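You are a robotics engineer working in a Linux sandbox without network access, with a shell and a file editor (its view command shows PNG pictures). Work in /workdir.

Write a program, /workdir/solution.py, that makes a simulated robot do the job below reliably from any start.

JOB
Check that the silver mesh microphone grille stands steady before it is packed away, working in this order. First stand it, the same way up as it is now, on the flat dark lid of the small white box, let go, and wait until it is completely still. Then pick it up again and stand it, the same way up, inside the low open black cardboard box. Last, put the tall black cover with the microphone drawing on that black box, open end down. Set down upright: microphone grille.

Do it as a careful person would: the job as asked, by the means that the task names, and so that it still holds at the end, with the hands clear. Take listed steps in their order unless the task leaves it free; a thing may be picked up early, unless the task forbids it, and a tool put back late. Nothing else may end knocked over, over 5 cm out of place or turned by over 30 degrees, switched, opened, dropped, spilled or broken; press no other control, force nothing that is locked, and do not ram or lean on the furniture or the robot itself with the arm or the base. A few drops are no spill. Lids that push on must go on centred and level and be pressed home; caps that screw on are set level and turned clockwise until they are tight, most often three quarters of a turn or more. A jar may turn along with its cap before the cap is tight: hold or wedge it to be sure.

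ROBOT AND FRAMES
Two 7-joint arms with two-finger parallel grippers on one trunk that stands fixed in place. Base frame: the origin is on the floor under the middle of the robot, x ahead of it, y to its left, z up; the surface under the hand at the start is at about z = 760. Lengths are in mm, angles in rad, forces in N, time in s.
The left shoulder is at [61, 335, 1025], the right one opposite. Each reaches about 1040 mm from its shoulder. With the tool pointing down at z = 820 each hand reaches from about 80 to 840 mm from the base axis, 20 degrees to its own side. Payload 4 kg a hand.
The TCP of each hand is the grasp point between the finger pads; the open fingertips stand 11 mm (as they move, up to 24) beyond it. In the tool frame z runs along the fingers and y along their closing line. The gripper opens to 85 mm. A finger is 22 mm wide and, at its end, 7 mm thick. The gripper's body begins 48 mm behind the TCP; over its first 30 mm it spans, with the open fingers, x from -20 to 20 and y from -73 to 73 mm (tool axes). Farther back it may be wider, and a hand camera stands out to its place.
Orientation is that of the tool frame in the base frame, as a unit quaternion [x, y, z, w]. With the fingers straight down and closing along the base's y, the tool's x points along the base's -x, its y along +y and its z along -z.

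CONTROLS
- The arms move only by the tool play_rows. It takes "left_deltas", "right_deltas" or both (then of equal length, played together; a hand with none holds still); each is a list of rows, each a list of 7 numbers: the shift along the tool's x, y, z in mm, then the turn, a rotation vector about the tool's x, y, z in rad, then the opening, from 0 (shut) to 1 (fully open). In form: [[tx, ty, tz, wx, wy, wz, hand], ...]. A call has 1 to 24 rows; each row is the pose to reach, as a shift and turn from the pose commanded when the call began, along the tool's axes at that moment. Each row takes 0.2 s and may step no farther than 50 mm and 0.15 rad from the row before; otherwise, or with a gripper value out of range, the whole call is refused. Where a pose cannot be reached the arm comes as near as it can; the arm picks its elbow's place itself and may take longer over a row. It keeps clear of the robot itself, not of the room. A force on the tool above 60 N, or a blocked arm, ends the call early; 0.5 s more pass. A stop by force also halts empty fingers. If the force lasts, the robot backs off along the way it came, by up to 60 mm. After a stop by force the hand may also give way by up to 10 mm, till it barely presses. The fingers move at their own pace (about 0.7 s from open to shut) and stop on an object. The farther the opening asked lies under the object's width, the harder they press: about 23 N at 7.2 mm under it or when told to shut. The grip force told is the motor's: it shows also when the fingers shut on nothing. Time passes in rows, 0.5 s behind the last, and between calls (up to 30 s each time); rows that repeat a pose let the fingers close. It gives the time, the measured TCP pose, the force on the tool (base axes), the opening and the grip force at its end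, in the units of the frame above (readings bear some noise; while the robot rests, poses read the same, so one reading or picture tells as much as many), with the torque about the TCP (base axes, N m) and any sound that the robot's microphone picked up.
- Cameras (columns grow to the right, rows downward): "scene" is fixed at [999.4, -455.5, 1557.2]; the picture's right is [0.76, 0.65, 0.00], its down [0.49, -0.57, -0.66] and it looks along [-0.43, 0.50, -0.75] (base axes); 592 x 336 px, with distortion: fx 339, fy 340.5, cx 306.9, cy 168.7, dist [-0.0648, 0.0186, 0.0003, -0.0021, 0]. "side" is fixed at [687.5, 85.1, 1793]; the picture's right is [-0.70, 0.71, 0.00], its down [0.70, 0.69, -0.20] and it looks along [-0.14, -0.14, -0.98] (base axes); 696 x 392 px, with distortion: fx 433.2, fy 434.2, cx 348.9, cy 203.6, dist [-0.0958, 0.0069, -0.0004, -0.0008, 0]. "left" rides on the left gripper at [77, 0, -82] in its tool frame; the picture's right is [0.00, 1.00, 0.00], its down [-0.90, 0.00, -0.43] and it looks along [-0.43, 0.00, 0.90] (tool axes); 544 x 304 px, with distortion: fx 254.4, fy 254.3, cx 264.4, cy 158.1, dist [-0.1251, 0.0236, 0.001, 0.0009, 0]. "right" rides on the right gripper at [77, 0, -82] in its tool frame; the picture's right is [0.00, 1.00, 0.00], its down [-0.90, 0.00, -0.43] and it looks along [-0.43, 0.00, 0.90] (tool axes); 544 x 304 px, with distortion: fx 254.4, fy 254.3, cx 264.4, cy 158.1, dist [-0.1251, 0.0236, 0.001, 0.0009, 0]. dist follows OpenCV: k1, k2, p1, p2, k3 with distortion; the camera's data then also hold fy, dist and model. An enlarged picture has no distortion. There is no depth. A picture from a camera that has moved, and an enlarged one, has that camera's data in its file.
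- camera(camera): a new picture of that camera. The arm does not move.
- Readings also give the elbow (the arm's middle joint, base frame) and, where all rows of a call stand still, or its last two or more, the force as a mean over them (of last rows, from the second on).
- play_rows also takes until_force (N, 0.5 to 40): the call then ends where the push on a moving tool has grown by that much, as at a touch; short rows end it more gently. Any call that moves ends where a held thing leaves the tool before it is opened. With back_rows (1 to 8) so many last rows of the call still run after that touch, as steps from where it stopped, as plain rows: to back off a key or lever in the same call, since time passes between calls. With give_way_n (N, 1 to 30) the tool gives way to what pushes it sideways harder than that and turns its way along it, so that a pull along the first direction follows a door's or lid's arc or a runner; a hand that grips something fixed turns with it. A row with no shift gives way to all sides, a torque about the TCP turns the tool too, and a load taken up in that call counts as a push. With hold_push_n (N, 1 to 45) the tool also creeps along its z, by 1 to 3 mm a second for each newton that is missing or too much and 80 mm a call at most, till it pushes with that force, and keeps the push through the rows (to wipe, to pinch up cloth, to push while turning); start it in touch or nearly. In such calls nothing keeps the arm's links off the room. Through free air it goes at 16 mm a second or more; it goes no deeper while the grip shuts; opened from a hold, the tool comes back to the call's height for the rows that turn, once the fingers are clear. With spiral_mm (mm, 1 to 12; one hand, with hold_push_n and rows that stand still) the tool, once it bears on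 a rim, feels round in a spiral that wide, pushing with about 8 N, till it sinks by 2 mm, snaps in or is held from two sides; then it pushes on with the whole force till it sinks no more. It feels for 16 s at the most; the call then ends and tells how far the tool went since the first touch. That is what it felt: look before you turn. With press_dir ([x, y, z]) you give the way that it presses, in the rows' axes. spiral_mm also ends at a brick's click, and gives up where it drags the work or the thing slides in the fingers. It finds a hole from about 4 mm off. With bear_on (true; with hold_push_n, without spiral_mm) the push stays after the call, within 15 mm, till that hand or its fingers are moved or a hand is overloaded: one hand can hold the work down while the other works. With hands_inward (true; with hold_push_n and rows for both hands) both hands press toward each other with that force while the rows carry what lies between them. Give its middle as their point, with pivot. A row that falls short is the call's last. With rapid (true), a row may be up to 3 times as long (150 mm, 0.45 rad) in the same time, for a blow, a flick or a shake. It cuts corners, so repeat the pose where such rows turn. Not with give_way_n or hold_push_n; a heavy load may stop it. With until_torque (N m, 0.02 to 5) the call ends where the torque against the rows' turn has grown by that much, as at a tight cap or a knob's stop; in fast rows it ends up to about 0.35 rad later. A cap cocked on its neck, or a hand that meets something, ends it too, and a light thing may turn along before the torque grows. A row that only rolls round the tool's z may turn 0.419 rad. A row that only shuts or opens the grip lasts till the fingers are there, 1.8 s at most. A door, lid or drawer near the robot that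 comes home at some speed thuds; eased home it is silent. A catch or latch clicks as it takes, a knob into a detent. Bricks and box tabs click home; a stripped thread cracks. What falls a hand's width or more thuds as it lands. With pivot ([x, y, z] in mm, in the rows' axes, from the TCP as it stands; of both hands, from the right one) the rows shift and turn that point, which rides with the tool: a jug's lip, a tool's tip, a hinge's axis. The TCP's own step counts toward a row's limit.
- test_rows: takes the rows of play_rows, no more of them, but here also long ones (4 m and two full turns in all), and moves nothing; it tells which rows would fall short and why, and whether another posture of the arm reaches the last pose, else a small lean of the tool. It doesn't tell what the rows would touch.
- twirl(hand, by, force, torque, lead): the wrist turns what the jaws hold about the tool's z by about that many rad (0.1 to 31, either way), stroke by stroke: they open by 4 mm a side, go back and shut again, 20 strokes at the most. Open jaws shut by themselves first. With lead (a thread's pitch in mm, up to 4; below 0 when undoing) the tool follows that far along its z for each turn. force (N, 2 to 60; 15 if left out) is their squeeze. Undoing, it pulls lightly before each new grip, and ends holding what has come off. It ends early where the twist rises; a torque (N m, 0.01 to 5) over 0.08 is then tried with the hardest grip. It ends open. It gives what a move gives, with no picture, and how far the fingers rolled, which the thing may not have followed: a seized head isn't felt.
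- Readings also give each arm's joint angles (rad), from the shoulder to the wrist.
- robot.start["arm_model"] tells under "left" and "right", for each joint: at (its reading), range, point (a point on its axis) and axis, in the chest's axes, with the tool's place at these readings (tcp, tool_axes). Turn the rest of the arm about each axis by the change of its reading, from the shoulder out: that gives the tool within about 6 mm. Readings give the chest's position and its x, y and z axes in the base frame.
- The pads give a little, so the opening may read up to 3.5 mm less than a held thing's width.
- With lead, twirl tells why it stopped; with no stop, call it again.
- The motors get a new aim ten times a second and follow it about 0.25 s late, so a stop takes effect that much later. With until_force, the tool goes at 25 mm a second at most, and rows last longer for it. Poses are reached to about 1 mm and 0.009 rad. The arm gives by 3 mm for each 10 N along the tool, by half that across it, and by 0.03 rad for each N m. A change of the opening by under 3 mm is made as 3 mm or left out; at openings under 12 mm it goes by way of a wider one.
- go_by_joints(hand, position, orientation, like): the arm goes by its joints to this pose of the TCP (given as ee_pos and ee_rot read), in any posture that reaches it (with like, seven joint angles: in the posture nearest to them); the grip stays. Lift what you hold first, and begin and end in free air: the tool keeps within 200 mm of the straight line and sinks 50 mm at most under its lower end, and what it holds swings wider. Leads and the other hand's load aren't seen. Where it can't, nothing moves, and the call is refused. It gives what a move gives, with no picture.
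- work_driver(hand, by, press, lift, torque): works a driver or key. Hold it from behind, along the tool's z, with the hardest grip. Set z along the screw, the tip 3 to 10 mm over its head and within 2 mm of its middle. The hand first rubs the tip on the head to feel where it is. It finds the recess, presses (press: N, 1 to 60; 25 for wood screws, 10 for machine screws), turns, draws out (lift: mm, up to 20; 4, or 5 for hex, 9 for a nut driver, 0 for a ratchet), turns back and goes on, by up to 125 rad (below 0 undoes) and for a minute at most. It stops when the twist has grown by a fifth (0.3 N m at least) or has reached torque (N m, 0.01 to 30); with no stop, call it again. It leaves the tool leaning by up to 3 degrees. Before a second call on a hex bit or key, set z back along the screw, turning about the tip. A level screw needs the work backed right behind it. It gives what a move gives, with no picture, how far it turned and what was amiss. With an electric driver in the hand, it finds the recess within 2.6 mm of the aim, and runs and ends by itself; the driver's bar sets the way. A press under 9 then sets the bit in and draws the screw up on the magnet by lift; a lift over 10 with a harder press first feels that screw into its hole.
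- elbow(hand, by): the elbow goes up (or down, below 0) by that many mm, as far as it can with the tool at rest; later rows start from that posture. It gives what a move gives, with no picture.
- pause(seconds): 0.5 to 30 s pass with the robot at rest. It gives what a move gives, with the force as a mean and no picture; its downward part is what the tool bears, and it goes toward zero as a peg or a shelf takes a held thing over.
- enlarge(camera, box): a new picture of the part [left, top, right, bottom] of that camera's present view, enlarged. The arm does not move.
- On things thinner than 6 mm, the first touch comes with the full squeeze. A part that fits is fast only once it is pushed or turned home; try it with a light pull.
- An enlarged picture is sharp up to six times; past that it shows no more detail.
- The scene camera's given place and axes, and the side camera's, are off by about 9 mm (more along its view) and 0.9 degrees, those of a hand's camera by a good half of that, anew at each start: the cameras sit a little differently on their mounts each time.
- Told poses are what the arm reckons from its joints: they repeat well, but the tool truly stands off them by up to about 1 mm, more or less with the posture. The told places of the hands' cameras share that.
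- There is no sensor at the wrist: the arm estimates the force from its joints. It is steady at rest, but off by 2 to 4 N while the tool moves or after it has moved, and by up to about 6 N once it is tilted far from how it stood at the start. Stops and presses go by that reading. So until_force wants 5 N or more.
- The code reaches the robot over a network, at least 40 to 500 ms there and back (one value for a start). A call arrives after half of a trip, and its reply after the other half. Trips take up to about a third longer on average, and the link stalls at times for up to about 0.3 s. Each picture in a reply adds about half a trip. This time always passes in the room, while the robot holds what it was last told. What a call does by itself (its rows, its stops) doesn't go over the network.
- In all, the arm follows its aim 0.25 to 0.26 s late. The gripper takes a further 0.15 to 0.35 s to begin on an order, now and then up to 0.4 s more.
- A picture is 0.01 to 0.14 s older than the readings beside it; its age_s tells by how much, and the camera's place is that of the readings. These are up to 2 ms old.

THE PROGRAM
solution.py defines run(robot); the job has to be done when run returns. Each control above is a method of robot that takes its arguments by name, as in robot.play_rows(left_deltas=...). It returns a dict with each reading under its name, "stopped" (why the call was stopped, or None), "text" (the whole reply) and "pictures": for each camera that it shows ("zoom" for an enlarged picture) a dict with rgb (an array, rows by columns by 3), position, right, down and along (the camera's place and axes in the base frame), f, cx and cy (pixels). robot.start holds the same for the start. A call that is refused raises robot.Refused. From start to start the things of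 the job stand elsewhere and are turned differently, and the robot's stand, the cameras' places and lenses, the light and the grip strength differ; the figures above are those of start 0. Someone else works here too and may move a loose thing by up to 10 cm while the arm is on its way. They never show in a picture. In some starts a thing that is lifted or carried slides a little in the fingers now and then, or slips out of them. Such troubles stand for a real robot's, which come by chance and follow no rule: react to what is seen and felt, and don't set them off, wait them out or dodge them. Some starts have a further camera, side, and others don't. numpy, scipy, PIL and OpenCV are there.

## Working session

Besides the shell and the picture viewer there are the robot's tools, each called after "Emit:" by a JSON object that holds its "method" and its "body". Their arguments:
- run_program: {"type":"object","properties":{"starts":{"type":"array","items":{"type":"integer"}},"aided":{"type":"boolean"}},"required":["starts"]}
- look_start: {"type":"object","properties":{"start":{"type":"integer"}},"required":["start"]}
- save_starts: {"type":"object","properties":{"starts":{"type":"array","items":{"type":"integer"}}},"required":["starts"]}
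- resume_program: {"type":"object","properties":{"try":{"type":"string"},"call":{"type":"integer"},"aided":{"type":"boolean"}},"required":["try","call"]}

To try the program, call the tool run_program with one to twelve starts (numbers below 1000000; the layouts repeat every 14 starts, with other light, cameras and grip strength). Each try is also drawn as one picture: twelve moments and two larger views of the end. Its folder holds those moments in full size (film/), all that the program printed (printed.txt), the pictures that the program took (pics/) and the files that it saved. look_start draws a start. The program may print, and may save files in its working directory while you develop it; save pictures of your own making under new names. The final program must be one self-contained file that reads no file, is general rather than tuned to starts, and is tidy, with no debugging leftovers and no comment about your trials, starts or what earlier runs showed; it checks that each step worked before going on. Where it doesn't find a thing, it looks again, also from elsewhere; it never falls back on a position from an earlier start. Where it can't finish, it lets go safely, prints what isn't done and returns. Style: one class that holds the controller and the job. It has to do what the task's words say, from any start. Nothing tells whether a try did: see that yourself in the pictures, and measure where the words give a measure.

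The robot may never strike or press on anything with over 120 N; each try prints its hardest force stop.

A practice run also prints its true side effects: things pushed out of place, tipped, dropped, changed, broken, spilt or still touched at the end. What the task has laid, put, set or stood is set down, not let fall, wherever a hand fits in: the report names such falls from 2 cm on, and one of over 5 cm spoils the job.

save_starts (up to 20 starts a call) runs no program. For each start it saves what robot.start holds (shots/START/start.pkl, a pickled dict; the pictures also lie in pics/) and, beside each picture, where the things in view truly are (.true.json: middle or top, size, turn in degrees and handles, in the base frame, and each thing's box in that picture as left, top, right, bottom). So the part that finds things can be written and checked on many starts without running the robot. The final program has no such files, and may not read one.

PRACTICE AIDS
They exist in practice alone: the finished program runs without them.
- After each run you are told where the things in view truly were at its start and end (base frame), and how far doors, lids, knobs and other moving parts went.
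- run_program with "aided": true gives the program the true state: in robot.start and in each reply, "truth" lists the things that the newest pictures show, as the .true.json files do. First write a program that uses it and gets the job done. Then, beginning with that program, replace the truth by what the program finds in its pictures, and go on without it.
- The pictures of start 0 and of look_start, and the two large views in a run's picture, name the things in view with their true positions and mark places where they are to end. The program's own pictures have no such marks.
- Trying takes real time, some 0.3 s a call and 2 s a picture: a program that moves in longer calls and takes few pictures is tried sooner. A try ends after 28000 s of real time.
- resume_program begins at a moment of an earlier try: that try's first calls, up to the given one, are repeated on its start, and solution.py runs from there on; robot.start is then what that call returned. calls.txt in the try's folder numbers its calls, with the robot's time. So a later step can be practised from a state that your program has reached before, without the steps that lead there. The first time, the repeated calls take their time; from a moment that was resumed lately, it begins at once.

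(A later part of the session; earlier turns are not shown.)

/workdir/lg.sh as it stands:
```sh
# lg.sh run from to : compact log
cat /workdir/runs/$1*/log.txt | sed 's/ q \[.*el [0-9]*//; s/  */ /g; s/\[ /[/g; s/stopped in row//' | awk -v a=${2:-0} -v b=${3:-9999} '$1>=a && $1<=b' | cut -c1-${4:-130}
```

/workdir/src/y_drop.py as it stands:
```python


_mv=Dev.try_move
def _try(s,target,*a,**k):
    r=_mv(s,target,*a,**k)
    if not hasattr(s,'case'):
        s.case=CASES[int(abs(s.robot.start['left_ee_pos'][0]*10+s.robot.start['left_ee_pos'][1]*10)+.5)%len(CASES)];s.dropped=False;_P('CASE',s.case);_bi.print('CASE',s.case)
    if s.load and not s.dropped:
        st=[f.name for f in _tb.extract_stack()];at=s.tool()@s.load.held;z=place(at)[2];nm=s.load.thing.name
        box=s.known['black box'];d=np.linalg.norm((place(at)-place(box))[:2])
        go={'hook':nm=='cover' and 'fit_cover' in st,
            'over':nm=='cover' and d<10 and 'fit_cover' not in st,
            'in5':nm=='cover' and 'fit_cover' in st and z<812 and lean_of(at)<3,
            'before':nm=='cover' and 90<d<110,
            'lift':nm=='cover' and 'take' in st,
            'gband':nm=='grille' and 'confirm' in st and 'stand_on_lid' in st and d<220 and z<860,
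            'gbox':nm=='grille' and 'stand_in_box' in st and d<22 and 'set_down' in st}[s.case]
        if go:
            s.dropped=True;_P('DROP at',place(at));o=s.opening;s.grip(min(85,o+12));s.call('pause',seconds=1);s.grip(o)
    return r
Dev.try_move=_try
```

Emit:
{"method": "run_program", "body": {"starts": [3,5,7,10,1,4,0,9], "aided": true}}

```text
start 3: the program crashed; ended at 314 s after 213 calls; force stops 0; side effects: none; picture: runs/024_start3/film.png
truly, at the start (base frame, mm): microphone grille middle [526.0, 42.0, 787.0], turned -144.0 degrees; cable box lid middle [868.0, -88.0, 807.0], turned -112.0 degrees; microphone box top [893.0, 5.0, 764.0], turned -115.0 degrees; microphone box lid middle [483.0, -177.0, 823.0], turned 164.0 degrees; microphone box middle [893.0, 5.0, 785.0], turned -115.0 degrees; top c piano key middle [662.0, 46.0, 783.0], turned to -0.0 degrees (shut 0.0, open 4.0); high b piano key middle [671.0, 63.0, 783.0], turned to -0.0 degrees (shut 0.0, open 4.0); high a piano key middle [681.0, 83.0, 783.0], turned to -0.0 degrees (shut 0.0, open 4.0); music keyboard cord middle [621.0, -87.0, 768.0]; high g piano key middle [693.0, 100.0, 783.0], turned to -0.0 degrees (shut 0.0, open 4.0); high a sharp piano key middle [697.0, 58.0, 787.0], turned to -0.0 degrees (shut 0.0, open 4.0); high f piano key middle [709.0, 114.0, 783.0], turned to -0.0 degrees (shut 0.0, open 4.0); high g sharp piano key middle [710.0, 75.0, 787.0], turned to -0.0 degrees (shut 0.0, open 4.0); high e piano key middle [720.0, 129.0, 783.0], turned to -0.0 degrees (shut 0.0, open 4.0); high f sharp piano key middle [722.0, 91.0, 787.0], turned to -0.0 degrees (shut 0.0, open 4.0); high d piano key middle [730.0, 149.0, 783.0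], turned to -0.0 degrees (shut 0.0, open 4.0)
truly, at the end (base frame, mm): microphone grille middle [880.0, 11.0, 791.0], turned -167.0 degrees; cable box lid middle [868.0, -88.0, 807.0], turned -112.0 degrees; microphone box top [894.0, 5.0, 764.0], turned -115.0 degrees; microphone box lid middle [869.0, 16.0, 846.0], turned -115.0 degrees; microphone box middle [894.0, 5.0, 785.0], turned -115.0 degrees; high a piano key middle [681.0, 83.0, 783.0], turned to -0.0 degrees (shut 0.0, open 4.0); high g piano key middle [693.0, 100.0, 783.0], turned to -0.0 degrees (shut 0.0, open 4.0); high b piano key middle [671.0, 63.0, 783.0], turned to -0.0 degrees (shut 0.0, open 4.0); high f piano key middle [709.0, 114.0, 783.0], turned to -0.0 degrees (shut 0.0, open 4.0); top c piano key middle [662.0, 46.0, 783.0], turned to -0.0 degrees (shut 0.0, open 4.0); high e piano key middle [720.0, 129.0, 783.0], turned to -0.0 degrees (shut 0.0, open 4.0); high d piano key middle [730.0, 149.0, 783.0], turned to -0.0 degrees (shut 0.0, open 4.0); mouse pad middle [653.0, 334.0, 761.0], turned -118.0 degrees; high a sharp piano key middle [697.0, 58.0, 787.0], turned to -0.0 degrees (shut 0.0, open 4.0); high g sharp piano key middle [710.0, 75.0, 787.0], turned to -0.0 degrees (shut 0.0, open 4.0); high f sharp piano key middle [722.0, 91.0, 787.0], turned to -0.0 degrees (shut 0.0, open 4.0)
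truly, parts that move: top c piano key turns from 0 (shut) to 4 (open) degrees: -0 at the start, -0 to -0 on the way, -0 at the end; high b piano key turns from 0 (shut) to 4 (open) degrees: -0 at the start, -0 to -0 on the way, -0 at the end; high a piano key turns from 0 (shut) to 4 (open) degrees: -0 at the start, -0 to -0 on the way, -0 at the end; high g piano key turns from 0 (shut) to 4 (open) degrees: -0 at the start, -0 to -0 on the way, -0 at the end; high a sharp piano key turns from 0 (shut) to 4 (open) degrees: -0 at the start, -0 to -0 on the way, -0 at the end; high f piano key turns from 0 (shut) to 4 (open) degrees: -0 at the start, -0 to -0 on the way, -0 at the end; high g sharp piano key turns from 0 (shut) to 4 (open) degrees: -0 at the start, -0 to -0 on the way, -0 at the end; high e piano key turns from 0 (shut) to 4 (open) degrees: -0 at the start, -0 to -0 on the way, -0 at the end
CASE hook
Setback: the cover slipped out
Setback: the black box does not stay in sight
Traceback (most recent call last):
  File "solution.py", line 1008, in run
    try:Dev(robot).run()
        ~~~~~~~~~~~~~~^^
  File "solution.py", line 960, in run
    if not self.attempt(step):
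           ~~~~~~~~~~~~^^^^^^
  File "solution.py", line 1005, in attempt
    def attempt(s,step): _P('=====',step.__name__);return super().attempt(step)
                                                          ~~~~~~~~~~~~~~~^^^^^^
  File "solution.py", line 936, in attempt
    step()
    ~~~~^^
  File "solution.py", line 872, in cover_box
    if apart(self.known.get(COVER.name, pose()), self.known[BLACK_BOX.name]) < 60 and self.covered():
                                                 ~~~~~~~~~~^^^^^^^^^^^^^^^^
KeyError: 'black box'

start 5: the program ran to its end; ended at 611 s after 364 calls; force stops 0; side effects: none; picture: runs/024_start5/film.png
truly, at the start (base frame, mm): microphone grille middle [298.0, 124.0, 787.0], turned 59.0 degrees; cable box lid middle [868.0, -88.0, 807.0], turned -112.0 degrees; microphone box top [893.0, 5.0, 764.0], turned -115.0 degrees; microphone box lid middle [474.0, -152.0, 823.0], turned 165.0 degrees; microphone box middle [893.0, 5.0, 785.0], turned -115.0 degrees; music keyboard cord middle [621.0, -87.0, 768.0]; top c piano key middle [662.0, 46.0, 783.0], turned to -0.0 degrees (shut 0.0, open 4.0); high b piano key middle [671.0, 63.0, 783.0], turned to -0.0 degrees (shut 0.0, open 4.0); high a piano key middle [681.0, 83.0, 783.0], turned to -0.0 degrees (shut 0.0, open 4.0); high g piano key middle [693.0, 100.0, 783.0], turned to -0.0 degrees (shut 0.0, open 4.0); high a sharp piano key middle [697.0, 58.0, 787.0], turned to -0.0 degrees (shut 0.0, open 4.0); high f piano key middle [709.0, 114.0, 783.0], turned to -0.0 degrees (shut 0.0, open 4.0); high g sharp piano key middle [710.0, 75.0, 787.0], turned to -0.0 degrees (shut 0.0, open 4.0); high e piano key middle [720.0, 129.0, 783.0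], turned to -0.0 degrees (shut 0.0, open 4.0); high f sharp piano key middle [722.0, 91.0, 787.0], turned to -0.0 degrees (shut 0.0, open 4.0); high d piano key middle [730.0, 149.0, 783.0], turned to -0.0 degrees (shut 0.0, open 4.0)
truly, at the end (base frame, mm): microphone grille middle [879.0, 12.0, 791.0], turned 143.0 degrees; cable box lid middle [867.0, -88.0, 807.0], turned -112.0 degrees; microphone box top [893.0, 5.0, 764.0], turned -115.0 degrees; microphone box lid middle [853.0, 23.0, 843.0], turned -115.0 degrees; microphone box middle [893.0, 5.0, 785.0], turned -115.0 degrees; top c piano key middle [662.0, 46.0, 783.0], turned to -0.0 degrees (shut 0.0, open 4.0); high a sharp piano key middle [697.0, 58.0, 787.0], turned to -0.0 degrees (shut 0.0, open 4.0); high b piano key middle [671.0, 63.0, 783.0], turned to -0.0 degrees (shut 0.0, open 4.0); high g sharp piano key middle [710.0, 75.0, 787.0], turned to -0.0 degrees (shut 0.0, open 4.0); high a piano key middle [681.0, 83.0, 783.0], turned to -0.0 degrees (shut 0.0, open 4.0); high f sharp piano key middle [722.0, 91.0, 787.0], turned to -0.0 degrees (shut 0.0, open 4.0); high g piano key middle [693.0, 100.0, 783.0], turned to -0.0 degrees (shut 0.0, open 4.0); music keyboard cord middle [621.0, -87.0, 768.0]; high f piano key middle [709.0, 114.0, 783.0], turned to -0.0 degrees (shut 0.0, open 4.0); high e piano key middle [720.0, 129.0, 783.0], turned to -0.0 degrees (shut 0.0, open 4.0); wooden palm rest middle [773.0, 31.0, 770.0], turned -124.0 degrees
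truly, parts that move: top c piano key turns from 0 (shut) to 4 (open) degrees: -0 at the start, -0 to -0 on the way, -0 at the end; high b piano key turns from 0 (shut) to 4 (open) degrees: -0 at the start, -0 to -0 on the way, -0 at the end; high a piano key turns from 0 (shut) to 4 (open) degrees: -0 at the start, -0 to -0 on the way, -0 at the end; high g piano key turns from 0 (shut) to 4 (open) degrees: -0 at the start, -0 to -0 on the way, -0 at the end; high a sharp piano key turns from 0 (shut) to 4 (open) degrees: -0 at the start, -0 to -0 on the way, -0 at the end; high f piano key turns from 0 (shut) to 4 (open) degrees: -0 at the start, -0 to -0 on the way, -0 at the end; high g sharp piano key turns from 0 (shut) to 4 (open) degrees: -0 at the start, -0 to -0 on the way, -0 at the end; high e piano key turns from 0 (shut) to 4 (open) degrees: -0 at the start, -0 to -0 on the way, -0 at the end
CASE hook
Setback: the cover slipped out
Setback: the cover was not found
Setback: the hand did not get through: out of reach
Setback: the hand did not get through: out of reach
Setback: the hand did not get through: out of reach
Not done: putting the cover on the black box

start 7: the program ran to its end; ended at 1457 s after 747 calls; force stops 0; side effects: mic box lid was dropped, not set down; picture: runs/024_start7/film.png
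truly, at the start (base frame, mm): microphone grille middle [483.0, 86.0, 787.0], turned -92.0 degrees; cable box lid middle [868.0, -87.0, 807.0], turned -112.0 degrees; microphone box top [893.0, 5.0, 764.0], turned -115.0 degrees; microphone box lid middle [478.0, -66.0, 823.0], turned -152.0 degrees; microphone box middle [893.0, 5.0, 785.0], turned -115.0 degrees; music keyboard cord middle [621.0, -87.0, 768.0]; top c piano key middle [662.0, 46.0, 783.0], turned to -0.0 degrees (shut 0.0, open 4.0); high b piano key middle [671.0, 64.0, 783.0], turned to -0.0 degrees (shut 0.0, open 4.0); high a piano key middle [681.0, 83.0, 783.0], turned to -0.0 degrees (shut 0.0, open 4.0); earphone case lid middle [430.0, 450.0, 779.0], turned to -0.0 degrees (shut 0.0, open 120.0); high g piano key middle [693.0, 100.0, 783.0], turned to -0.0 degrees (shut 0.0, open 4.0); sticky note middle [834.0, 302.0, 1002.0], turned -112.0 degrees; high f piano key middle [709.0, 115.0, 783.0], turned to -0.0 degrees (shut 0.0, open 4.0); high a sharp piano key middle [697.0, 58.0, 787.0], turned to -0.0 degrees (shut 0.0, open 4.0)
truly, at the end (base frame, mm): microphone grille middle [879.0, 11.0, 791.0], turned -59.0 degrees; cable box lid middle [869.0, -87.0, 807.0], turned -112.0 degrees; microphone box top [893.0, 5.0, 764.0], turned -115.0 degrees; microphone box lid middle [785.0, 58.0, 862.0], turned -113.0 degrees; microphone box middle [893.0, 5.0, 785.0], turned -115.0 degrees; top c piano key middle [662.0, 46.0, 783.0], turned to -0.0 degrees (shut 0.0, open 4.0); high a sharp piano key middle [697.0, 58.0, 787.0], turned to -0.0 degrees (shut 0.0, open 4.0); music keyboard cord middle [621.0, -87.0, 768.0]; high b piano key middle [671.0, 64.0, 783.0], turned to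 -0.0 degrees (shut 0.0, open 4.0); high g sharp piano key middle [710.0, 75.0, 787.0], turned to -0.0 degrees (shut 0.0, open 4.0); high a piano key middle [681.0, 83.0, 783.0], turned to -0.0 degrees (shut 0.0, open 4.0); high f sharp piano key middle [722.0, 91.0, 787.0], turned to -0.0 degrees (shut 0.0, open 4.0); high g piano key middle [693.0, 100.0, 783.0], turned to -0.0 degrees (shut 0.0, open 4.0); high f piano key middle [709.0, 115.0, 783.0], turned to -0.0 degrees (shut 0.0, open 4.0); wooden palm rest middle [773.0, 31.0, 770.0], turned -124.0 degrees; high e piano key middle [720.0, 129.0, 783.0], turned to -0.0 degrees (shut 0.0, open 4.0)
truly, parts that move: top c piano key turns from 0 (shut) to 4 (open) degrees: -0 at the start, -0 to -0 on the way, -0 at the end; high b piano key turns from 0 (shut) to 4 (open) degrees: -0 at the start, -0 to -0 on the way, -0 at the end; high a piano key turns from 0 (shut) to 4 (open) degrees: -0 at the start, -0 to -0 on the way, -0 at the end; earphone case lid turns from 0 (shut) to 120 (open) degrees: -0 at the start, -0 to -0 on the way, -0 at the end; high g piano key turns from 0 (shut) to 4 (open) degrees: -0 at the start, -0 to -0 on the way, -0 at the end; high f piano key turns from 0 (shut) to 4 (open) degrees: -0 at the start, -0 to -0 on the way, -0 at the end; high a sharp piano key turns from 0 (shut) to 4 (open) degrees: -0 at the start, -0 to -0 on the way, -0 at the end; high g sharp piano key turns from 0 (shut) to 4 (open) degrees: -0 at the start, -0 to -0 on the way, -0 at the end
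CASE before
Setback: the cover slipped out
Setback: the cover was not found
Setback: the cover does not stay in sight
Setback: the hand did not get through: out of reach
Setback: the hand did not get through: out of reach
Not done: putting the cover on the black box

start 10: the program ran to its end; ended at 1627 s after 675 calls; force stops 2, the hardest at 60 N; side effects: monitor was pushed out of place; picture: runs/024_start10/film.png
truly, at the start (base frame, mm): microphone grille middle [384.0, 81.0, 787.0], turned 144.0 degrees; cable box lid middle [868.0, -138.0, 807.0], turned -112.0 degrees; microphone box top [893.0, -45.0, 764.0], turned -115.0 degrees; microphone box lid middle [485.0, -84.0, 823.0], turned -8.0 degrees; microphone box middle [893.0, -45.0, 785.0], turned -115.0 degrees; music keyboard cord middle [621.0, -137.0, 768.0]; sticky note middle [834.0, 251.0, 1002.0], turned -112.0 degrees; high b piano key middle [671.0, 13.0, 783.0], turned to -0.0 degrees (shut 0.0, open 4.0); high a piano key middle [681.0, 33.0, 783.0], turned to -0.0 degrees (shut 0.0, open 4.0); top c piano key middle [662.0, -4.0, 783.0], turned to -0.0 degrees (shut 0.0, open 4.0); earphone case lid middle [430.0, 400.0, 779.0], turned to -0.0 degrees (shut 0.0, open 120.0); high g piano key middle [693.0, 50.0, 783.0], turned to -0.0 degrees (shut 0.0, open 4.0); high f piano key middle [709.0, 64.0, 783.0], turned to -0.0 degrees (shut 0.0, open 4.0); high a sharp piano key middle [697.0, 8.0, 787.0], turned to -0.0 degrees (shut 0.0, open 4.0)
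truly, at the end (base frame, mm): microphone grille middle [884.0, -41.0, 815.0], turned 147.0 degrees; cable box lid middle [868.0, -138.0, 807.0], turned -112.0 degrees; microphone box top [893.0, -45.0, 764.0], turned -115.0 degrees; microphone box lid middle [485.0, -84.0, 823.0], turned -8.0 degrees; microphone box middle [893.0, -45.0, 785.0], turned -115.0 degrees; foil card middle [961.0, 378.0, 1231.0], turned -116.0 degrees; magnetic cable strap middle [919.0, 12.0, 1219.0], turned -135.0 degrees; right speaker middle [1095.0, 22.0, 1349.0], turned -135.0 degrees; sticky note middle [873.0, 380.0, 1002.0], turned -113.0 degrees; remote mute button middle [947.0, 20.0, 921.0], slid to -0.0 (shut 0.0, open 1.0); remote control middle [949.0, 24.0, 915.0], turned -116.0 degrees; speaker cord middle [1220.0, -38.0, 1117.0]; second cue knob middle [927.0, 187.0, 816.0], turned to 90.0 degrees (shut 0.0, open 270.0); first cue knob middle [910.0, 151.0, 816.0], turned to 90.0 degrees (shut 0.0, open 270.0); rack power switch middle [919.0, 71.0, 837.0], turned to 11.0 degrees (shut -11.0, open 11.0); jack adapter middle [891.0, 101.0, 807.0], turned -115.0 degrees
truly, parts that move: high b piano key turns from 0 (shut) to 4 (open) degrees: -0 at the start, -0 to -0 on the way, -0 at the end; high a piano key turns from 0 (shut) to 4 (open) degrees: -0 at the start, -0 to -0 on the way, -0 at the end; top c piano key turns from 0 (shut) to 4 (open) degrees: -0 at the start, -0 to -0 on the way, -0 at the end; earphone case lid turns from 0 (shut) to 120 (open) degrees: -0 at the start, -0 to -0 on the way, -0 at the end; high g piano key turns from 0 (shut) to 4 (open) degrees: -0 at the start, -0 to -0 on the way, -0 at the end; high f piano key turns from 0 (shut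) to 4 (open) degrees: -0 at the start, -0 to -0 on the way, -0 at the end; high a sharp piano key turns from 0 (shut) to 4 (open) degrees: -0 at the start, -0 to -0 on the way, -0 at the end; high e piano key turns from 0 (shut) to 4 (open) degrees: -0 at the start, -0 to -0 on the way, -0 at the end
CASE in5
Setback: the hand did not get through: stopped in row 4 (left hand): the held thing left the tool; the commanded pose is now the measured one
Setback: the grille does not stay in sight
Setback: the grille does not stay in sight
Setback: the hand did not get through: out of reach
Setback: the hand did not get through: stopped in row 3 (left hand): the arm was blocked (hand on something outside); the commanded pose is now the measured one
Not done: standing the grille in the black box; putting the cover on the black box
Setback: the hand did not get through: stopped in row 4 (left hand): the arm was blocked; the commanded pose is now the measured one
Setback: the hand did not get through: stopped in row 3 (left hand): the arm was blocked (hand on something outside); the commanded pose is now the measured one
Setback: the hand did not get through: out of reach
Setback: the hand did not get through: stopped in row 1 (left hand): the force on the tool passed its limit at 60 N (the readings are from after the stop); the commanded pose is now the measured one
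Setback: the hand did not get through: stopped in row 1 (left hand): the force on the tool passed its limit at 60 N (the readings are from after the stop); the commanded pose is now the measured one

start 1: the program ran to its end; ended at 267 s after 207 calls; force stops 0; side effects: none; picture: runs/024_start1/film.png
truly, at the start (base frame, mm): microphone grille middle [332.0, 6.0, 787.0], turned 163.0 degrees; cable box lid middle [868.0, -138.0, 807.0], turned -112.0 degrees; microphone box top [893.0, -45.0, 764.0], turned -115.0 degrees; microphone box lid middle [488.0, -244.0, 823.0], turned -22.0 degrees; microphone box middle [893.0, -45.0, 785.0], turned -115.0 degrees; top c piano key middle [662.0, -4.0, 783.0], turned to -0.0 degrees (shut 0.0, open 4.0); high b piano key middle [671.0, 13.0, 783.0], turned to -0.0 degrees (shut 0.0, open 4.0); high a piano key middle [681.0, 33.0, 783.0], turned to -0.0 degrees (shut 0.0, open 4.0); high g piano key middle [693.0, 50.0, 783.0], turned to -0.0 degrees (shut 0.0, open 4.0); high a sharp piano key middle [697.0, 8.0, 787.0], turned to -0.0 degrees (shut 0.0, open 4.0); high f piano key middle [709.0, 64.0, 783.0], turned to -0.0 degrees (shut 0.0, open 4.0); high g sharp piano key middle [710.0, 25.0, 787.0], turned to -0.0 degrees (shut 0.0, open 4.0); high e piano key middle [720.0, 79.0, 783.0], turned to -0.0 degrees (shut 0.0, open 4.0); high f sharp piano key middle [722.0, 41.0, 787.0], turned to -0.0 degrees (shut 0.0, open 4.0); high d piano key middle [730.0, 99.0, 783.0], turned to -0.0 degrees (shut 0.0, open 4.0); music keyboard cord middle [621.0, -137.0, 768.0]
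truly, at the end (base frame, mm): microphone grille middle [881.0, -35.0, 791.0], turned -130.0 degrees; cable box lid middle [868.0, -138.0, 807.0], turned -112.0 degrees; microphone box top [895.0, -43.0, 764.0], turned -115.0 degrees; microphone box lid middle [896.0, -43.0, 827.0], turned 65.0 degrees; microphone box middle [895.0, -43.0, 785.0], turned -115.0 degrees; high g piano key middle [693.0, 50.0, 783.0], turned to -0.0 degrees (shut 0.0, open 4.0); high a piano key middle [681.0, 33.0, 783.0], turned to -0.0 degrees (shut 0.0, open 4.0); high f piano key middle [709.0, 64.0, 783.0], turned to -0.0 degrees (shut 0.0, open 4.0); high b piano key middle [671.0, 13.0, 783.0], turned to -0.0 degrees (shut 0.0, open 4.0); high g sharp piano key middle [710.0, 25.0, 787.0], turned to -0.0 degrees (shut 0.0, open 4.0); high f sharp piano key middle [722.0, 41.0, 787.0], turned to -0.0 degrees (shut 0.0, open 4.0); high a sharp piano key middle [697.0, 8.0, 787.0], turned to -0.0 degrees (shut 0.0, open 4.0); high e piano key middle [720.0, 79.0, 783.0], turned to -0.0 degrees (shut 0.0, open 4.0); top c piano key middle [662.0, -4.0, 783.0], turned to -0.0 degrees (shut 0.0, open 4.0); high d sharp piano key middle [746.0, 74.0, 787.0], turned to -0.0 degrees (shut 0.0, open 4.0); high d piano key middle [730.0, 99.0, 783.0], turned to -0.0 degrees (shut 0.0, open 4.0)
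truly, parts that move: top c piano key turns from 0 (shut) to 4 (open) degrees: -0 at the start, -0 to -0 on the way, -0 at the end; high b piano key turns from 0 (shut) to 4 (open) degrees: -0 at the start, -0 to -0 on the way, -0 at the end; high a piano key turns from 0 (shut) to 4 (open) degrees: -0 at the start, -0 to -0 on the way, -0 at the end; high g piano key turns from 0 (shut) to 4 (open) degrees: -0 at the start, -0 to -0 on the way, -0 at the end; high a sharp piano key turns from 0 (shut) to 4 (open) degrees: -0 at the start, -0 to -0 on the way, -0 at the end; high f piano key turns from 0 (shut) to 4 (open) degrees: -0 at the start, -0 to -0 on the way, -0 at the end; high g sharp piano key turns from 0 (shut) to 4 (open) degrees: -0 at the start, -0 to -0 on the way, -0 at the end; high e piano key turns from 0 (shut) to 4 (open) degrees: -0 at the start, -0 to -0 on the way, -0 at the end
CASE lift
Setback: the cover did not come up
Done: the grille stood steady and is packed under its cover.

start 4: the program ran to its end; ended at 282 s after 205 calls; force stops 0; side effects: none; picture: runs/024_start4/film.png
truly, at the start (base frame, mm): microphone grille middle [356.0, 57.0, 787.0], turned -65.0 degrees; cable box lid middle [918.0, -138.0, 807.0], turned -112.0 degrees; microphone box top [943.0, -45.0, 764.0], turned -115.0 degrees; microphone box lid middle [543.0, -155.0, 823.0], turned 66.0 degrees; microphone box middle [943.0, -45.0, 785.0], turned -115.0 degrees; music keyboard cord middle [671.0, -137.0, 768.0]; earphone case lid middle [480.0, 400.0, 779.0], turned to -0.0 degrees (shut 0.0, open 120.0); earphone case middle [480.0, 400.0, 766.0], turned -90.0 degrees
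truly, at the end (base frame, mm): microphone grille middle [931.0, -38.0, 791.0], turned 0.0 degrees; cable box lid middle [918.0, -138.0, 807.0], turned -112.0 degrees; microphone box top [948.0, -42.0, 764.0], turned -114.0 degrees; microphone box lid middle [949.0, -42.0, 827.0], turned 65.0 degrees; microphone box middle [948.0, -42.0, 785.0], turned -114.0 degrees; high a piano key middle [731.0, 33.0, 783.0], turned to -0.0 degrees (shut 0.0, open 4.0); high g piano key middle [743.0, 50.0, 783.0], turned to -0.0 degrees (shut 0.0, open 4.0); high b piano key middle [721.0, 13.0, 783.0], turned to -0.0 degrees (shut 0.0, open 4.0); high f piano key middle [759.0, 64.0, 783.0], turned to -0.0 degrees (shut 0.0, open 4.0); top c piano key middle [712.0, -4.0, 783.0], turned to -0.0 degrees (shut 0.0, open 4.0); high a sharp piano key middle [747.0, 8.0, 787.0], turned to -0.0 degrees (shut 0.0, open 4.0); high g sharp piano key middle [760.0, 25.0, 787.0], turned to -0.0 degrees (shut 0.0, open 4.0); high e piano key middle [770.0, 79.0, 783.0], turned to -0.0 degrees (shut 0.0, open 4.0); high f sharp piano key middle [772.0, 41.0, 787.0], turned to -0.0 degrees (shut 0.0, open 4.0); high d piano key middle [780.0, 99.0, 783.0], turned to -0.0 degrees (shut 0.0, open 4.0); high d sharp piano key middle [796.0, 74.0, 787.0], turned to -0.0 degrees (shut 0.0, open 4.0)
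truly, parts that move: earphone case lid turns from 0 (shut) to 120 (open) degrees: -0 at the start, -0 to -0 on the way, -0 at the end; top c piano key turns from 0 (shut) to 4 (open) degrees: -0 at the start, -0 to -0 on the way, -0 at the end; high b piano key turns from 0 (shut) to 4 (open) degrees: -0 at the start, -0 to -0 on the way, -0 at the end; high a sharp piano key turns from 0 (shut) to 4 (open) degrees: -0 at the start, -0 to -0 on the way, -0 at the end; high a piano key turns from 0 (shut) to 4 (open) degrees: -0 at the start, -0 to -0 on the way, -0 at the end; high g sharp piano key turns from 0 (shut) to 4 (open) degrees: -0 at the start, -0 to -0 on the way, -0 at the end; high g piano key turns from 0 (shut) to 4 (open) degrees: -0 at the start, -0 to -0 on the way, -0 at the end; high f sharp piano key turns from 0 (shut) to 4 (open) degrees: -0 at the start, -0 to -0 on the way, -0 at the end
CASE gbox
Setback: the grille slipped out
Done: the grille stood steady and is packed under its cover.

start 0: the program ran to its end; ended at 314 s after 200 calls; force stops 0; side effects: none; picture: runs/024_start0/film.png
truly, at the start (base frame, mm): microphone grille middle [462.0, 9.0, 787.0], turned -81.0 degrees; cable box lid middle [868.0, -88.0, 807.0], turned -112.0 degrees; microphone box top [893.0, 5.0, 764.0], turned -115.0 degrees; microphone box lid middle [480.0, -93.0, 823.0], turned -113.0 degrees; microphone box middle [893.0, 5.0, 785.0], turned -115.0 degrees; top c piano key middle [662.0, 46.0, 783.0], turned to -0.0 degrees (shut 0.0, open 4.0); high b piano key middle [671.0, 63.0, 783.0], turned to -0.0 degrees (shut 0.0, open 4.0); high a piano key middle [681.0, 83.0, 783.0], turned to -0.0 degrees (shut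 0.0, open 4.0); high g piano key middle [693.0, 100.0, 783.0], turned to -0.0 degrees (shut 0.0, open 4.0); music keyboard cord middle [621.0, -87.0, 768.0]; high a sharp piano key middle [697.0, 58.0, 787.0], turned to -0.0 degrees (shut 0.0, open 4.0); high f piano key middle [709.0, 114.0, 783.0], turned to -0.0 degrees (shut 0.0, open 4.0); high g sharp piano key middle [710.0, 75.0, 787.0], turned to -0.0 degrees (shut 0.0, open 4.0); high e piano key middle [720.0, 129.0, 783.0], turned to -0.0 degrees (shut 0.0, open 4.0); high f sharp piano key middle [722.0, 91.0, 787.0], turned to -0.0 degrees (shut 0.0, open 4.0); sticky note middle [834.0, 301.0, 1002.0], turned -112.0 degrees
truly, at the end (base frame, mm): microphone grille middle [884.0, 13.0, 791.0], turned -22.0 degrees; cable box lid middle [868.0, -88.0, 807.0], turned -112.0 degrees; microphone box top [897.0, 7.0, 764.0], turned -115.0 degrees; microphone box lid middle [898.0, 6.0, 827.0], turned -115.0 degrees; microphone box middle [897.0, 7.0, 785.0], turned -115.0 degrees; high a piano key middle [681.0, 83.0, 783.0], turned to -0.0 degrees (shut 0.0, open 4.0); high g piano key middle [693.0, 100.0, 783.0], turned to -0.0 degrees (shut 0.0, open 4.0); high b piano key middle [671.0, 63.0, 783.0], turned to -0.0 degrees (shut 0.0, open 4.0); high g sharp piano key middle [710.0, 75.0, 787.0], turned to -0.0 degrees (shut 0.0, open 4.0); high f piano key middle [709.0, 114.0, 783.0], turned to -0.0 degrees (shut 0.0, open 4.0); high a sharp piano key middle [697.0, 58.0, 787.0], turned to -0.0 degrees (shut 0.0, open 4.0); high f sharp piano key middle [722.0, 91.0, 787.0], turned to -0.0 degrees (shut 0.0, open 4.0); high e piano key middle [720.0, 129.0, 783.0], turned to -0.0 degrees (shut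 0.0, open 4.0); top c piano key middle [662.0, 46.0, 783.0], turned to -0.0 degrees (shut 0.0, open 4.0); high d sharp piano key middle [746.0, 124.0, 787.0], turned to -0.0 degrees (shut 0.0, open 4.0); high d piano key middle [730.0, 149.0, 783.0], turned to -0.0 degrees (shut 0.0, open 4.0)
truly, parts that move: top c piano key turns from 0 (shut) to 4 (open) degrees: -0 at the start, -0 to -0 on the way, -0 at the end; high b piano key turns from 0 (shut) to 4 (open) degrees: -0 at the start, -0 to -0 on the way, -0 at the end; high a piano key turns from 0 (shut) to 4 (open) degrees: -0 at the start, -0 to -0 on the way, -0 at the end; high g piano key turns from 0 (shut) to 4 (open) degrees: -0 at the start, -0 to -0 on the way, -0 at the end; high a sharp piano key turns from 0 (shut) to 4 (open) degrees: -0 at the start, -0 to -0 on the way, -0 at the end; high f piano key turns from 0 (shut) to 4 (open) degrees: -0 at the start, -0 to -0 on the way, -0 at the end; high g sharp piano key turns from 0 (shut) to 4 (open) degrees: -0 at the start, -0 to -0 on the way, -0 at the end; high e piano key turns from 0 (shut) to 4 (open) degrees: -0 at the start, -0 to -0 on the way, -0 at the end
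CASE gband
Setback: the grille slipped out
Done: the grille stood steady and is packed under its cover.

start 9: the program ran to its end; ended at 427 s after 268 calls; force stops 0; side effects: none; picture: runs/024_start9/film.png
truly, at the start (base frame, mm): microphone grille middle [411.0, 166.0, 787.0], turned 38.0 degrees; cable box lid middle [868.0, -88.0, 807.0], turned -112.0 degrees; microphone box top [893.0, 5.0, 764.0], turned -115.0 degrees; microphone box lid middle [473.0, -135.0, 823.0], turned 152.0 degrees; microphone box middle [893.0, 5.0, 785.0], turned -115.0 degrees; music keyboard cord middle [621.0, -87.0, 768.0]; top c piano key middle [662.0, 46.0, 783.0], turned to -0.0 degrees (shut 0.0, open 4.0); high b piano key middle [671.0, 63.0, 783.0], turned to -0.0 degrees (shut 0.0, open 4.0); high a sharp piano key middle [697.0, 58.0, 787.0], turned to -0.0 degrees (shut 0.0, open 4.0); high a piano key middle [681.0, 83.0, 783.0], turned to -0.0 degrees (shut 0.0, open 4.0); high g sharp piano key middle [710.0, 75.0, 787.0], turned to -0.0 degrees (shut 0.0, open 4.0); high g piano key middle [693.0, 100.0, 783.0], turned to -0.0 degrees (shut 0.0, open 4.0); high f sharp piano key middle [722.0, 91.0, 787.0], turned to -0.0 degrees (shut 0.0, open 4.0); wooden palm rest middle [773.0, 31.0, 770.0], turned -124.0 degrees; high f piano key middle [709.0, 114.0, 783.0], turned to -0.0 degrees (shut 0.0, open 4.0); sticky note middle [834.0, 301.0, 1002.0], turned -112.0 degrees
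truly, at the end (base frame, mm): microphone grille middle [881.0, 13.0, 791.0], turned 83.0 degrees; cable box lid middle [869.0, -87.0, 807.0], turned -112.0 degrees; microphone box top [899.0, 9.0, 764.0], turned -115.0 degrees; microphone box lid middle [900.0, 8.0, 827.0], turned -115.0 degrees; microphone box middle [899.0, 9.0, 785.0], turned -115.0 degrees; high a piano key middle [681.0, 83.0, 783.0], turned to -0.0 degrees (shut 0.0, open 4.0); high g piano key middle [693.0, 100.0, 783.0], turned to -0.0 degrees (shut 0.0, open 4.0); high b piano key middle [671.0, 63.0, 783.0], turned to -0.0 degrees (shut 0.0, open 4.0); high f piano key middle [709.0, 114.0, 783.0], turned to -0.0 degrees (shut 0.0, open 4.0); high g sharp piano key middle [710.0, 75.0, 787.0], turned to -0.0 degrees (shut 0.0, open 4.0); high a sharp piano key middle [697.0, 58.0, 787.0], turned to -0.0 degrees (shut 0.0, open 4.0); high f sharp piano key middle [722.0, 91.0, 787.0], turned to -0.0 degrees (shut 0.0, open 4.0); high e piano key middle [720.0, 129.0, 783.0], turned to -0.0 degrees (shut 0.0, open 4.0); top c piano key middle [662.0, 46.0, 783.0], turned to -0.0 degrees (shut 0.0, open 4.0); high d piano key middle [730.0, 149.0, 783.0], turned to -0.0 degrees (shut 0.0, open 4.0); high d sharp piano key middle [746.0, 124.0, 787.0], turned to -0.0 degrees (shut 0.0, open 4.0)
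truly, parts that move: top c piano key turns from 0 (shut) to 4 (open) degrees: -0 at the start, -0 to -0 on the way, -0 at the end; high b piano key turns from 0 (shut) to 4 (open) degrees: -0 at the start, -0 to -0 on the way, -0 at the end; high a sharp piano key turns from 0 (shut) to 4 (open) degrees: -0 at the start, -0 to -0 on the way, -0 at the end; high a piano key turns from 0 (shut) to 4 (open) degrees: -0 at the start, -0 to -0 on the way, -0 at the end; high g sharp piano key turns from 0 (shut) to 4 (open) degrees: -0 at the start, -0 to -0 on the way, -0 at the end; high g piano key turns from 0 (shut) to 4 (open) degrees: -0 at the start, -0 to -0 on the way, -0 at the end; high f sharp piano key turns from 0 (shut) to 4 (open) degrees: -0 at the start, -0 to -0 on the way, -0 at the end; high f piano key turns from 0 (shut) to 4 (open) degrees: -0 at the start, -0 to -0 on the way, -0 at the end
CASE gbox
Setback: the grille slipped out
Setback: the hand did not get through: stopped in row 1 (left hand): the held thing left the tool; the commanded pose is now the measured one
Done: the grille stood steady and is packed under its cover.
```

```bash
cd /workdir; grep -n "PRINT\|=====\|MOVED" runs/024_start10/log.txt | cut -c1-170; sh lg.sh 024_start10 85 135 150
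```

```text
1:  0   0.0 ===== prepare
18: 24  80.1 ===== stand_on_lid
68: 82 176.1 ===== stand_in_box
86:104 209.8 PRINT Setback: the hand did not get through: stopped in row 4 (left hand): the held thing left the tool; the commanded pose is now the measured one
216:273 648.0 PRINT Setback: the grille does not stay in sight
330:423 1033.1 PRINT Setback: the grille does not stay in sight
486:629 1551.9 PRINT Setback: the hand did not get through: out of reach
492:634 1559.7 PRINT Setback: the hand did not get through: stopped in row 3 (left hand): the arm was blocked (hand on something outside); the commanded pose is now the m
497:638 1565.4 PRINT Not done: standing the grille in the black box; putting the cover on the black box
498:638 1565.4 ===== withdraw
500:639 1567.3 PRINT Setback: the hand did not get through: stopped in row 4 (left hand): the arm was blocked; the commanded pose is now the measured one
507:645 1578.4 PRINT Setback: the hand did not get through: stopped in row 3 (left hand): the arm was blocked (hand on something outside); the commanded pose is now the m
517:654 1595.0 PRINT Setback: the hand did not get through: out of reach
524:660 1605.6 PRINT Setback: the hand did not get through: stopped in row 1 (left hand): the force on the tool passed its limit at 60 N (the readings are from after the 
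533:668 1619.5 PRINT Setback: the hand did not get through: stopped in row 1 (left hand): the force on the tool passed its limit at 60 N (the readings are from after the 
 86 181.3 see black box pic 43 [892.4 -43.9 760. ] err [-0.6 1.1 0. -0. 0. 0. ] m 1.00 0.69 0.00
 87 184.1 play [801.4 -3.4 954.7] az -25 t 55 F [1.1, 0.4, -1.4] w 65.1 0.0 
 88 186.7 play [813.9 -110.4 956.5] az -25 t 55 F [0.7, 0.3, -0.6] w 65.1 0.1 
 89 188.6 paus [813.7 -110.8 956.2] az -25 t 55 F [1.0, 0.0, -0.3] w 65.1 0.0 
 91 188.6 see grille pic 45 [865.2 -136.4 811.2] err [-0.8 0.6 0.7 0. 0. 0. ] m 1.00 0.69 0.00
 92 193.3 play [813.1 -112.5 954.7] az -25 t 55 F [0.2, 1.0, -0.9] w 47.9 0.0 
 93 194.7 play [845.4 -127.2 929.6] az -25 t 55 F [0.4, 0.2, -0.4] w 47.9 0.0 
 95 194.7 see grille pic 47 [865.6 -136.8 811.2] err [-0.4 0.2 0.7 0. 0. 0. ] m 1.00 0.67 0.00
 96 199.9 play [855.1 -132.2 880.9] az -25 t 55 F [-1.1, 0.5, 0.3] w 47.9 0.1 
 98 199.9 see grille pic 49 [865.6 -137. 811.2] err [-0.4 0. 0.7 0. 0. 0. ] m 1.00 0.69 0.00
 99 204.1 play [854.8 -132.3 880.8] az -25 t 55 F [-1.1, 0.5, 0.3] w 31.8 16.3 
101 206.3 play [854.7 -132.2 886.1] az -25 t 55 F [-1.0, 1.3, -0.6] w 31.8 16.8 
102 206.3 load grille pic 51 [865.3 -136.8 816.5] err [-0.6 0.1 -0. 0. 0.1 0. ] shift [0. -0. 0.] [0. 0. 0.]
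103 206.3 see black box pic 52 [893. -44.5 760. ] err [-0. 0.5 0. -0.7 0. 0. ] m 0.25 0.75 0.00
104 209.8 play [867. -38.7 887.4] az -25 t 55 F [-0.1, -0.3, 0.2] w 26.2 0.1 STOP  4 (left hand): the held thing left the tool; the commanded pose is 
104 209.8 PRINT Setback: the hand did not get through:  4 (left hand): the held thing left the tool; the commanded pose is now the measured one
105 211.7 paus [867.1 -38.7 887.5] az -25 t 55 F [-0.1, 0.3, -0.6] w 26.2 0.1 
106 213.1 play [867.1 -38.7 887.5] az -25 t 55 F [-0.1, 0.4, -0.6] w 33.6 0.2 
107 214.6 play [866.8 -38.6 917.2] az -25 t 55 F [0.8, -0.7, -2.5] w 33.6 0.1 
108 216.6 play [867. -38.4 917.4] az -25 t 55 F [1.0, -0.1, -2.2] w 85.0 0.1 
109 217.8 play [866.9 -39.3 940.5] az -25 t 55 F [-0.1, 0.1, -1.2] w 85.0 0.1 
110 219.6 play [801.3 -1.6 939.7] az -25 t 55 F [1.1, -0.9, -0.5] w 85.0 0.2 
112 219.6 see black box pic 54 [892. -44.5 760. ] err [-1. 0.5 0. -0.2 0. 0. ] m 1.00 0.63 0.00
113 222.4 play [800.9 -2.3 954.1] az -25 t 55 F [0.4, 0.6, -1.5] w 85.0 0.0 
114 224.5 play [826.8 -17.9 955.8] az -25 t 55 F [-0.1, -2.1, -0.8] w 85.0 0.0 
116 224.5 NOT grille pic 56 [889.1 -53.3 760. ] err [5.1 -12.3 -27.5 0. 0. 117. ] m 1.00 0.39 0.00
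117 224.5 NOT grille pic 57 [885.8 -47.9 777. ] err [1.8 -6.9 -10.5 0. 0. 117. ] m 1.00 0.40 0.00
118 224.5 NOT grille pic 58 [876.5 -45.2 794. ] err [-7.5 -4.2 6.5 0. 0. 117. ] m 1.00 0.38 0.00
119 231.3 play [825.9 -18.6 955. ] az -25 t 55 F [-0.1, -0.6, 0.0] w 85.0 0.1 
120 232.6 play [826.3 -19.1 969.2] az -25 t 55 F [0.8, -0.1, -1.9] w 85.0 0.1 
121 234.7 play [657.6 60.7 990. ] az -25 t 55 F [0.3, -0.5, -0.7] w 85.0 0.1 
122 240.7 go_b [420. 150.4 1090.2] az -110 t 20 F [-0.4, 1.5, -0.3] w 85.0 0.0 
124 245.1 go_b [380.1 19.6 1079.8] az -55 t 35 F [0.5, -0.9, -0.8] w 85.0 0.1 
126 252.6 go_b [370.2 130. 1069.8] az 15 t 30 F [0.5, -1.0, -1.2] w 85.0 0.0 
128 258.2 go_b [639.8 -129.9 1020.1] az -5 t 55 F [0.9, -1.0, -0.9] w 85.0 0.1 
130 262.5 go_b [599.7 40. 1039.8] az -25 t 52 F [0.5, 1.0, -1.3] w 85.0 0.1 
131 262.5 cal [4.4, 5.19, -5.68] [-0.13, -0.02, -0.04]
132 291.4 play [600.7 40.5 1039.7] az -25 t 52 F [0.9, 1.1, -0.8] w 85.0 0.0 
134 291.4 NOT grille pic 65 [901.5 -52.3 760. ] err [17.5 -11.3 -27.5 0. 0. 117. ] m 1.00 0.43 0.00
135 291.4 NOT grille pic 66 [884.8 -47.8 777. ] err [0.8 -6.8 -10.5 0. 0. 117. ] m 1.00 0.40 0.00
```

View /workdir/runs/024_start10/film.png

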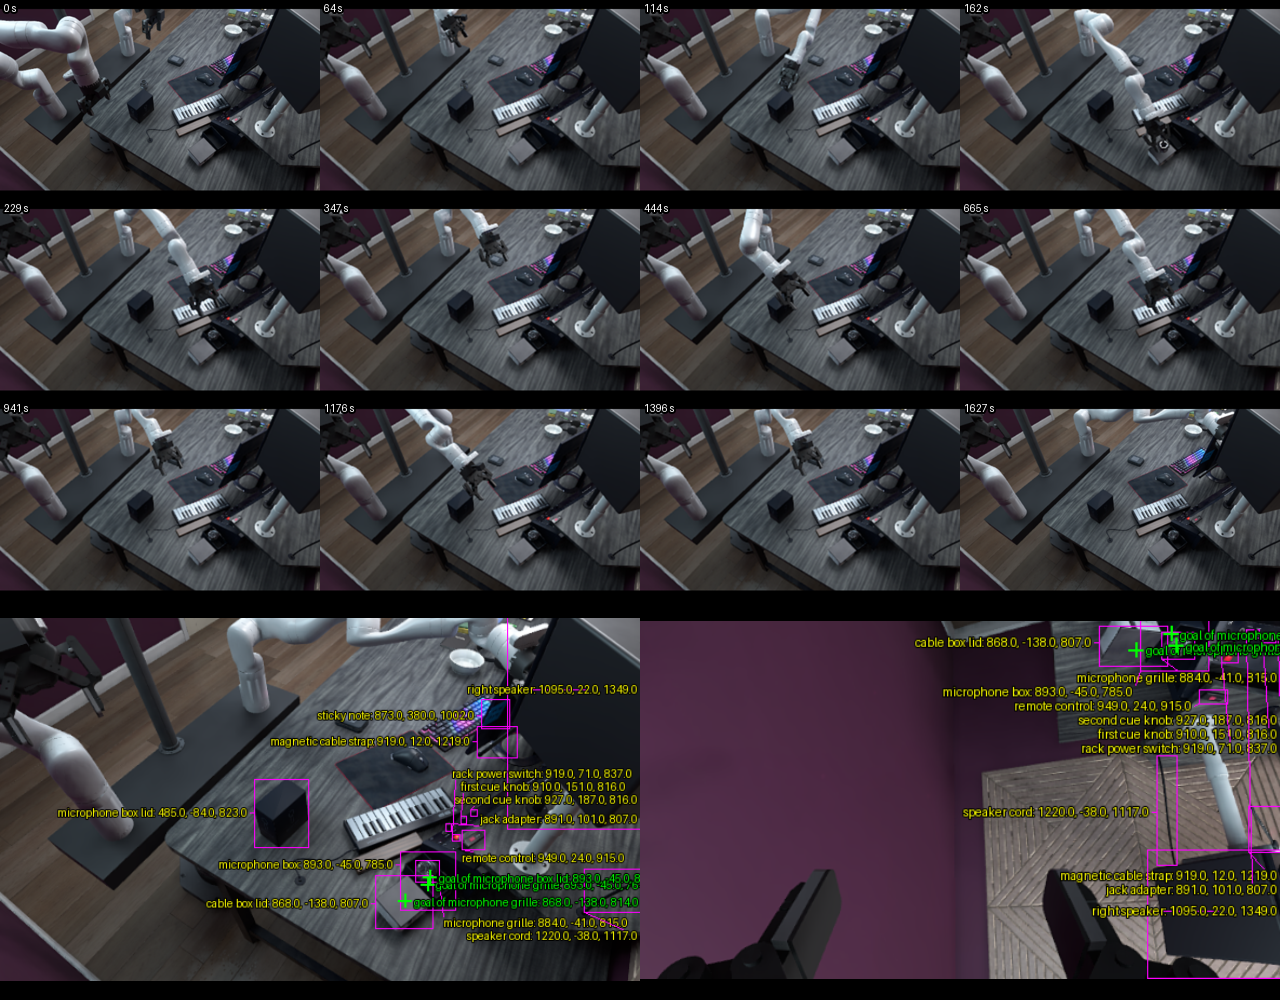

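```bash
cd /workdir; cat sl.py; for p in 017 019 020 024; do python sl.py $p 2>&1 | cut -c1-200; done
```

```text
from dv import *
import sys
for d in sorted(glob.glob('/workdir/runs/'+sys.argv[1]+'*')):
    R=Run(d.split('/')[-1]);prev=None;out=[]
    for n,r in enumerate(R.rec,1):
        if not r['load']: prev=None;continue
        t=r['T'][NAMES[r['load'][0]]];c=apply(inverse(r['tool']),t['centre'])
        if prev is not None and (np.linalg.norm(c-prev[0])>2.2 or abs(t['tilt']-prev[1])>2):
            w=r['tool'][:3,:3]@(c-prev[0]);h=level((0,0,0),heading_of(r['tool']))[:3,:3].T@w
            out.append('%s%.0f@%d [%.0f %.0f %.0f] t%d'%(r['load'][0][0],r['w'],r['n'],*h,t['tilt']))
        prev=(c,t['tilt'])
    print(d.split('/')[-1],'; '.join(out))
017_start14 c70@150 [-0 0 -1] t8; c70@159 [1 -0 -1] t1
017_start16 g48@81 [0 0 -9] t1; c70@160 [-5 -1 -9] t7; c70@170 [-4 1 -5] t5; c70@178 [0 -1 0] t8; c70@190 [0 0 0] t1
017_start17 g46@50 [-2 -1 -2] t0; c70@140 [-2 -0 -5] t7; c70@152 [-2 0 -4] t3; c70@164 [0 0 -0] t0; c70@175 [1 -1 -0] t8; c70@184 [-0 1 0] t0
017_start19 c70@129 [-5 1 -9] t6; c70@139 [-0 0 1] t0; c70@147 [1 -1 0] t8; c70@159 [-1 -0 -0] t0; c70@178 [0 -0 -0] t8; c70@190 [1 1 0] t0
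017_start20 c70@197 [0 1 0] t8; c70@209 [-1 0 0] t1
017_start21 c70@178 [2 -0 0] t1; c70@192 [-0 0 -1] t8; c70@201 [-0 -0 1] t0
017_start22 g46@50 [-2 -0 -2] t0; g30@149 [-1 0 -5] t1; g30@194 [-1 0 -5] t1
017_start23 g46@50 [-2 -1 -2] t0; c70@132 [-0 1 -2] t1; c70@143 [-2 0 -3] t7; c70@155 [-0 1 -8] t1; c70@167 [-3 0 -2] t4; c70@176 [1 -1 0] t0; c70@181 [-0 0 -1] t8; c70@190 [-0 0 -0] t0
017_start24 g48@50 [2 -1 1] t0; c70@146 [-0 0 0] t8; c70@158 [0 -0 0] t0
017_start25 c70@142 [0 -1 -0] t8; c70@151 [-0 1 0] t0
017_start26 c70@142 [-1 -0 0] t8; c70@154 [0 -0 -1] t0
017_start27 c70@143 [1 -0 0] t8; c70@155 [-1 0 0] t0
019_start22 g46@50 [-2 0 -1] t0; c70@128 [-1 1 -2] t2; c70@142 [0 -0 0] t8; c70@154 [-0 0 -0] t0
019_start28 c70@127 [-6 -0 -9] t8; c70@137 [-0 -0 1] t0; c70@142 [0 -1 -0] t8; c70@151 [0 -1 -1] t0
019_start29 c70@141 [0 -1 -1] t8; c70@150 [0 -0 -0] t0
019_start30 
020_start30 c70@145 [-0 0 -1] t8; c70@154 [-0 1 -0] t0
020_start31 c66@131 [-209 -59 -99] t0; c70@180 [-3 1 -4] t4; c70@188 [-3 -1 -6] t7; c70@200 [1 -1 -0] t0
020_start32 c70@139 [-0 1 0] t8; c70@148 [0 -1 1] t0
020_start33 c70@140 [-1 0 1] t8; c70@152 [-0 1 1] t0
020_start34 g46@50 [-4 0 -2] t2; c70@140 [-1 0 0] t8; c70@152 [1 -0 0] t1
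020_start35 c70@146 [-1 -1 0] t8; c70@158 [0 -0 1] t0
020_start36 c70@145 [-1 1 -0] t9; c70@157 [1 0 0] t1
020_start37 c70@132 [2 0 2] t1; c70@141 [-3 1 -4] t4; c70@149 [1 -1 -0] t9; c70@161 [-0 -0 -0] t0
020_start38 c70@140 [1 0 2] t1; c70@141 [-1 -0 -2] t0; c70@146 [1 -2 -1] t7; c70@158 [0 0 0] t2
020_start39 c70@144 [-0 0 0] t8; c70@153 [0 0 1] t0
020_start40 
020_start41 c70@142 [1 1 -0] t8; c70@151 [-1 -0 -0] t0
024_start0 c70@178 [-0 1 -1] t8; c70@187 [-1 -0 -1] t1
024_start1 
024_start10 
024_start3 
024_start4 c70@177 [-0 0 -0] t8; c70@189 [-0 0 1] t0
024_start5 c70@129 [-4 -0 -8] t7; c70@139 [-1 1 -1] t2
024_start7 
024_start9 c70@220 [-3 0 -6] t6; c70@229 [-0 0 2] t1; c70@237 [0 -1 -0] t8; c70@249 [-0 -0 -0] t1
```

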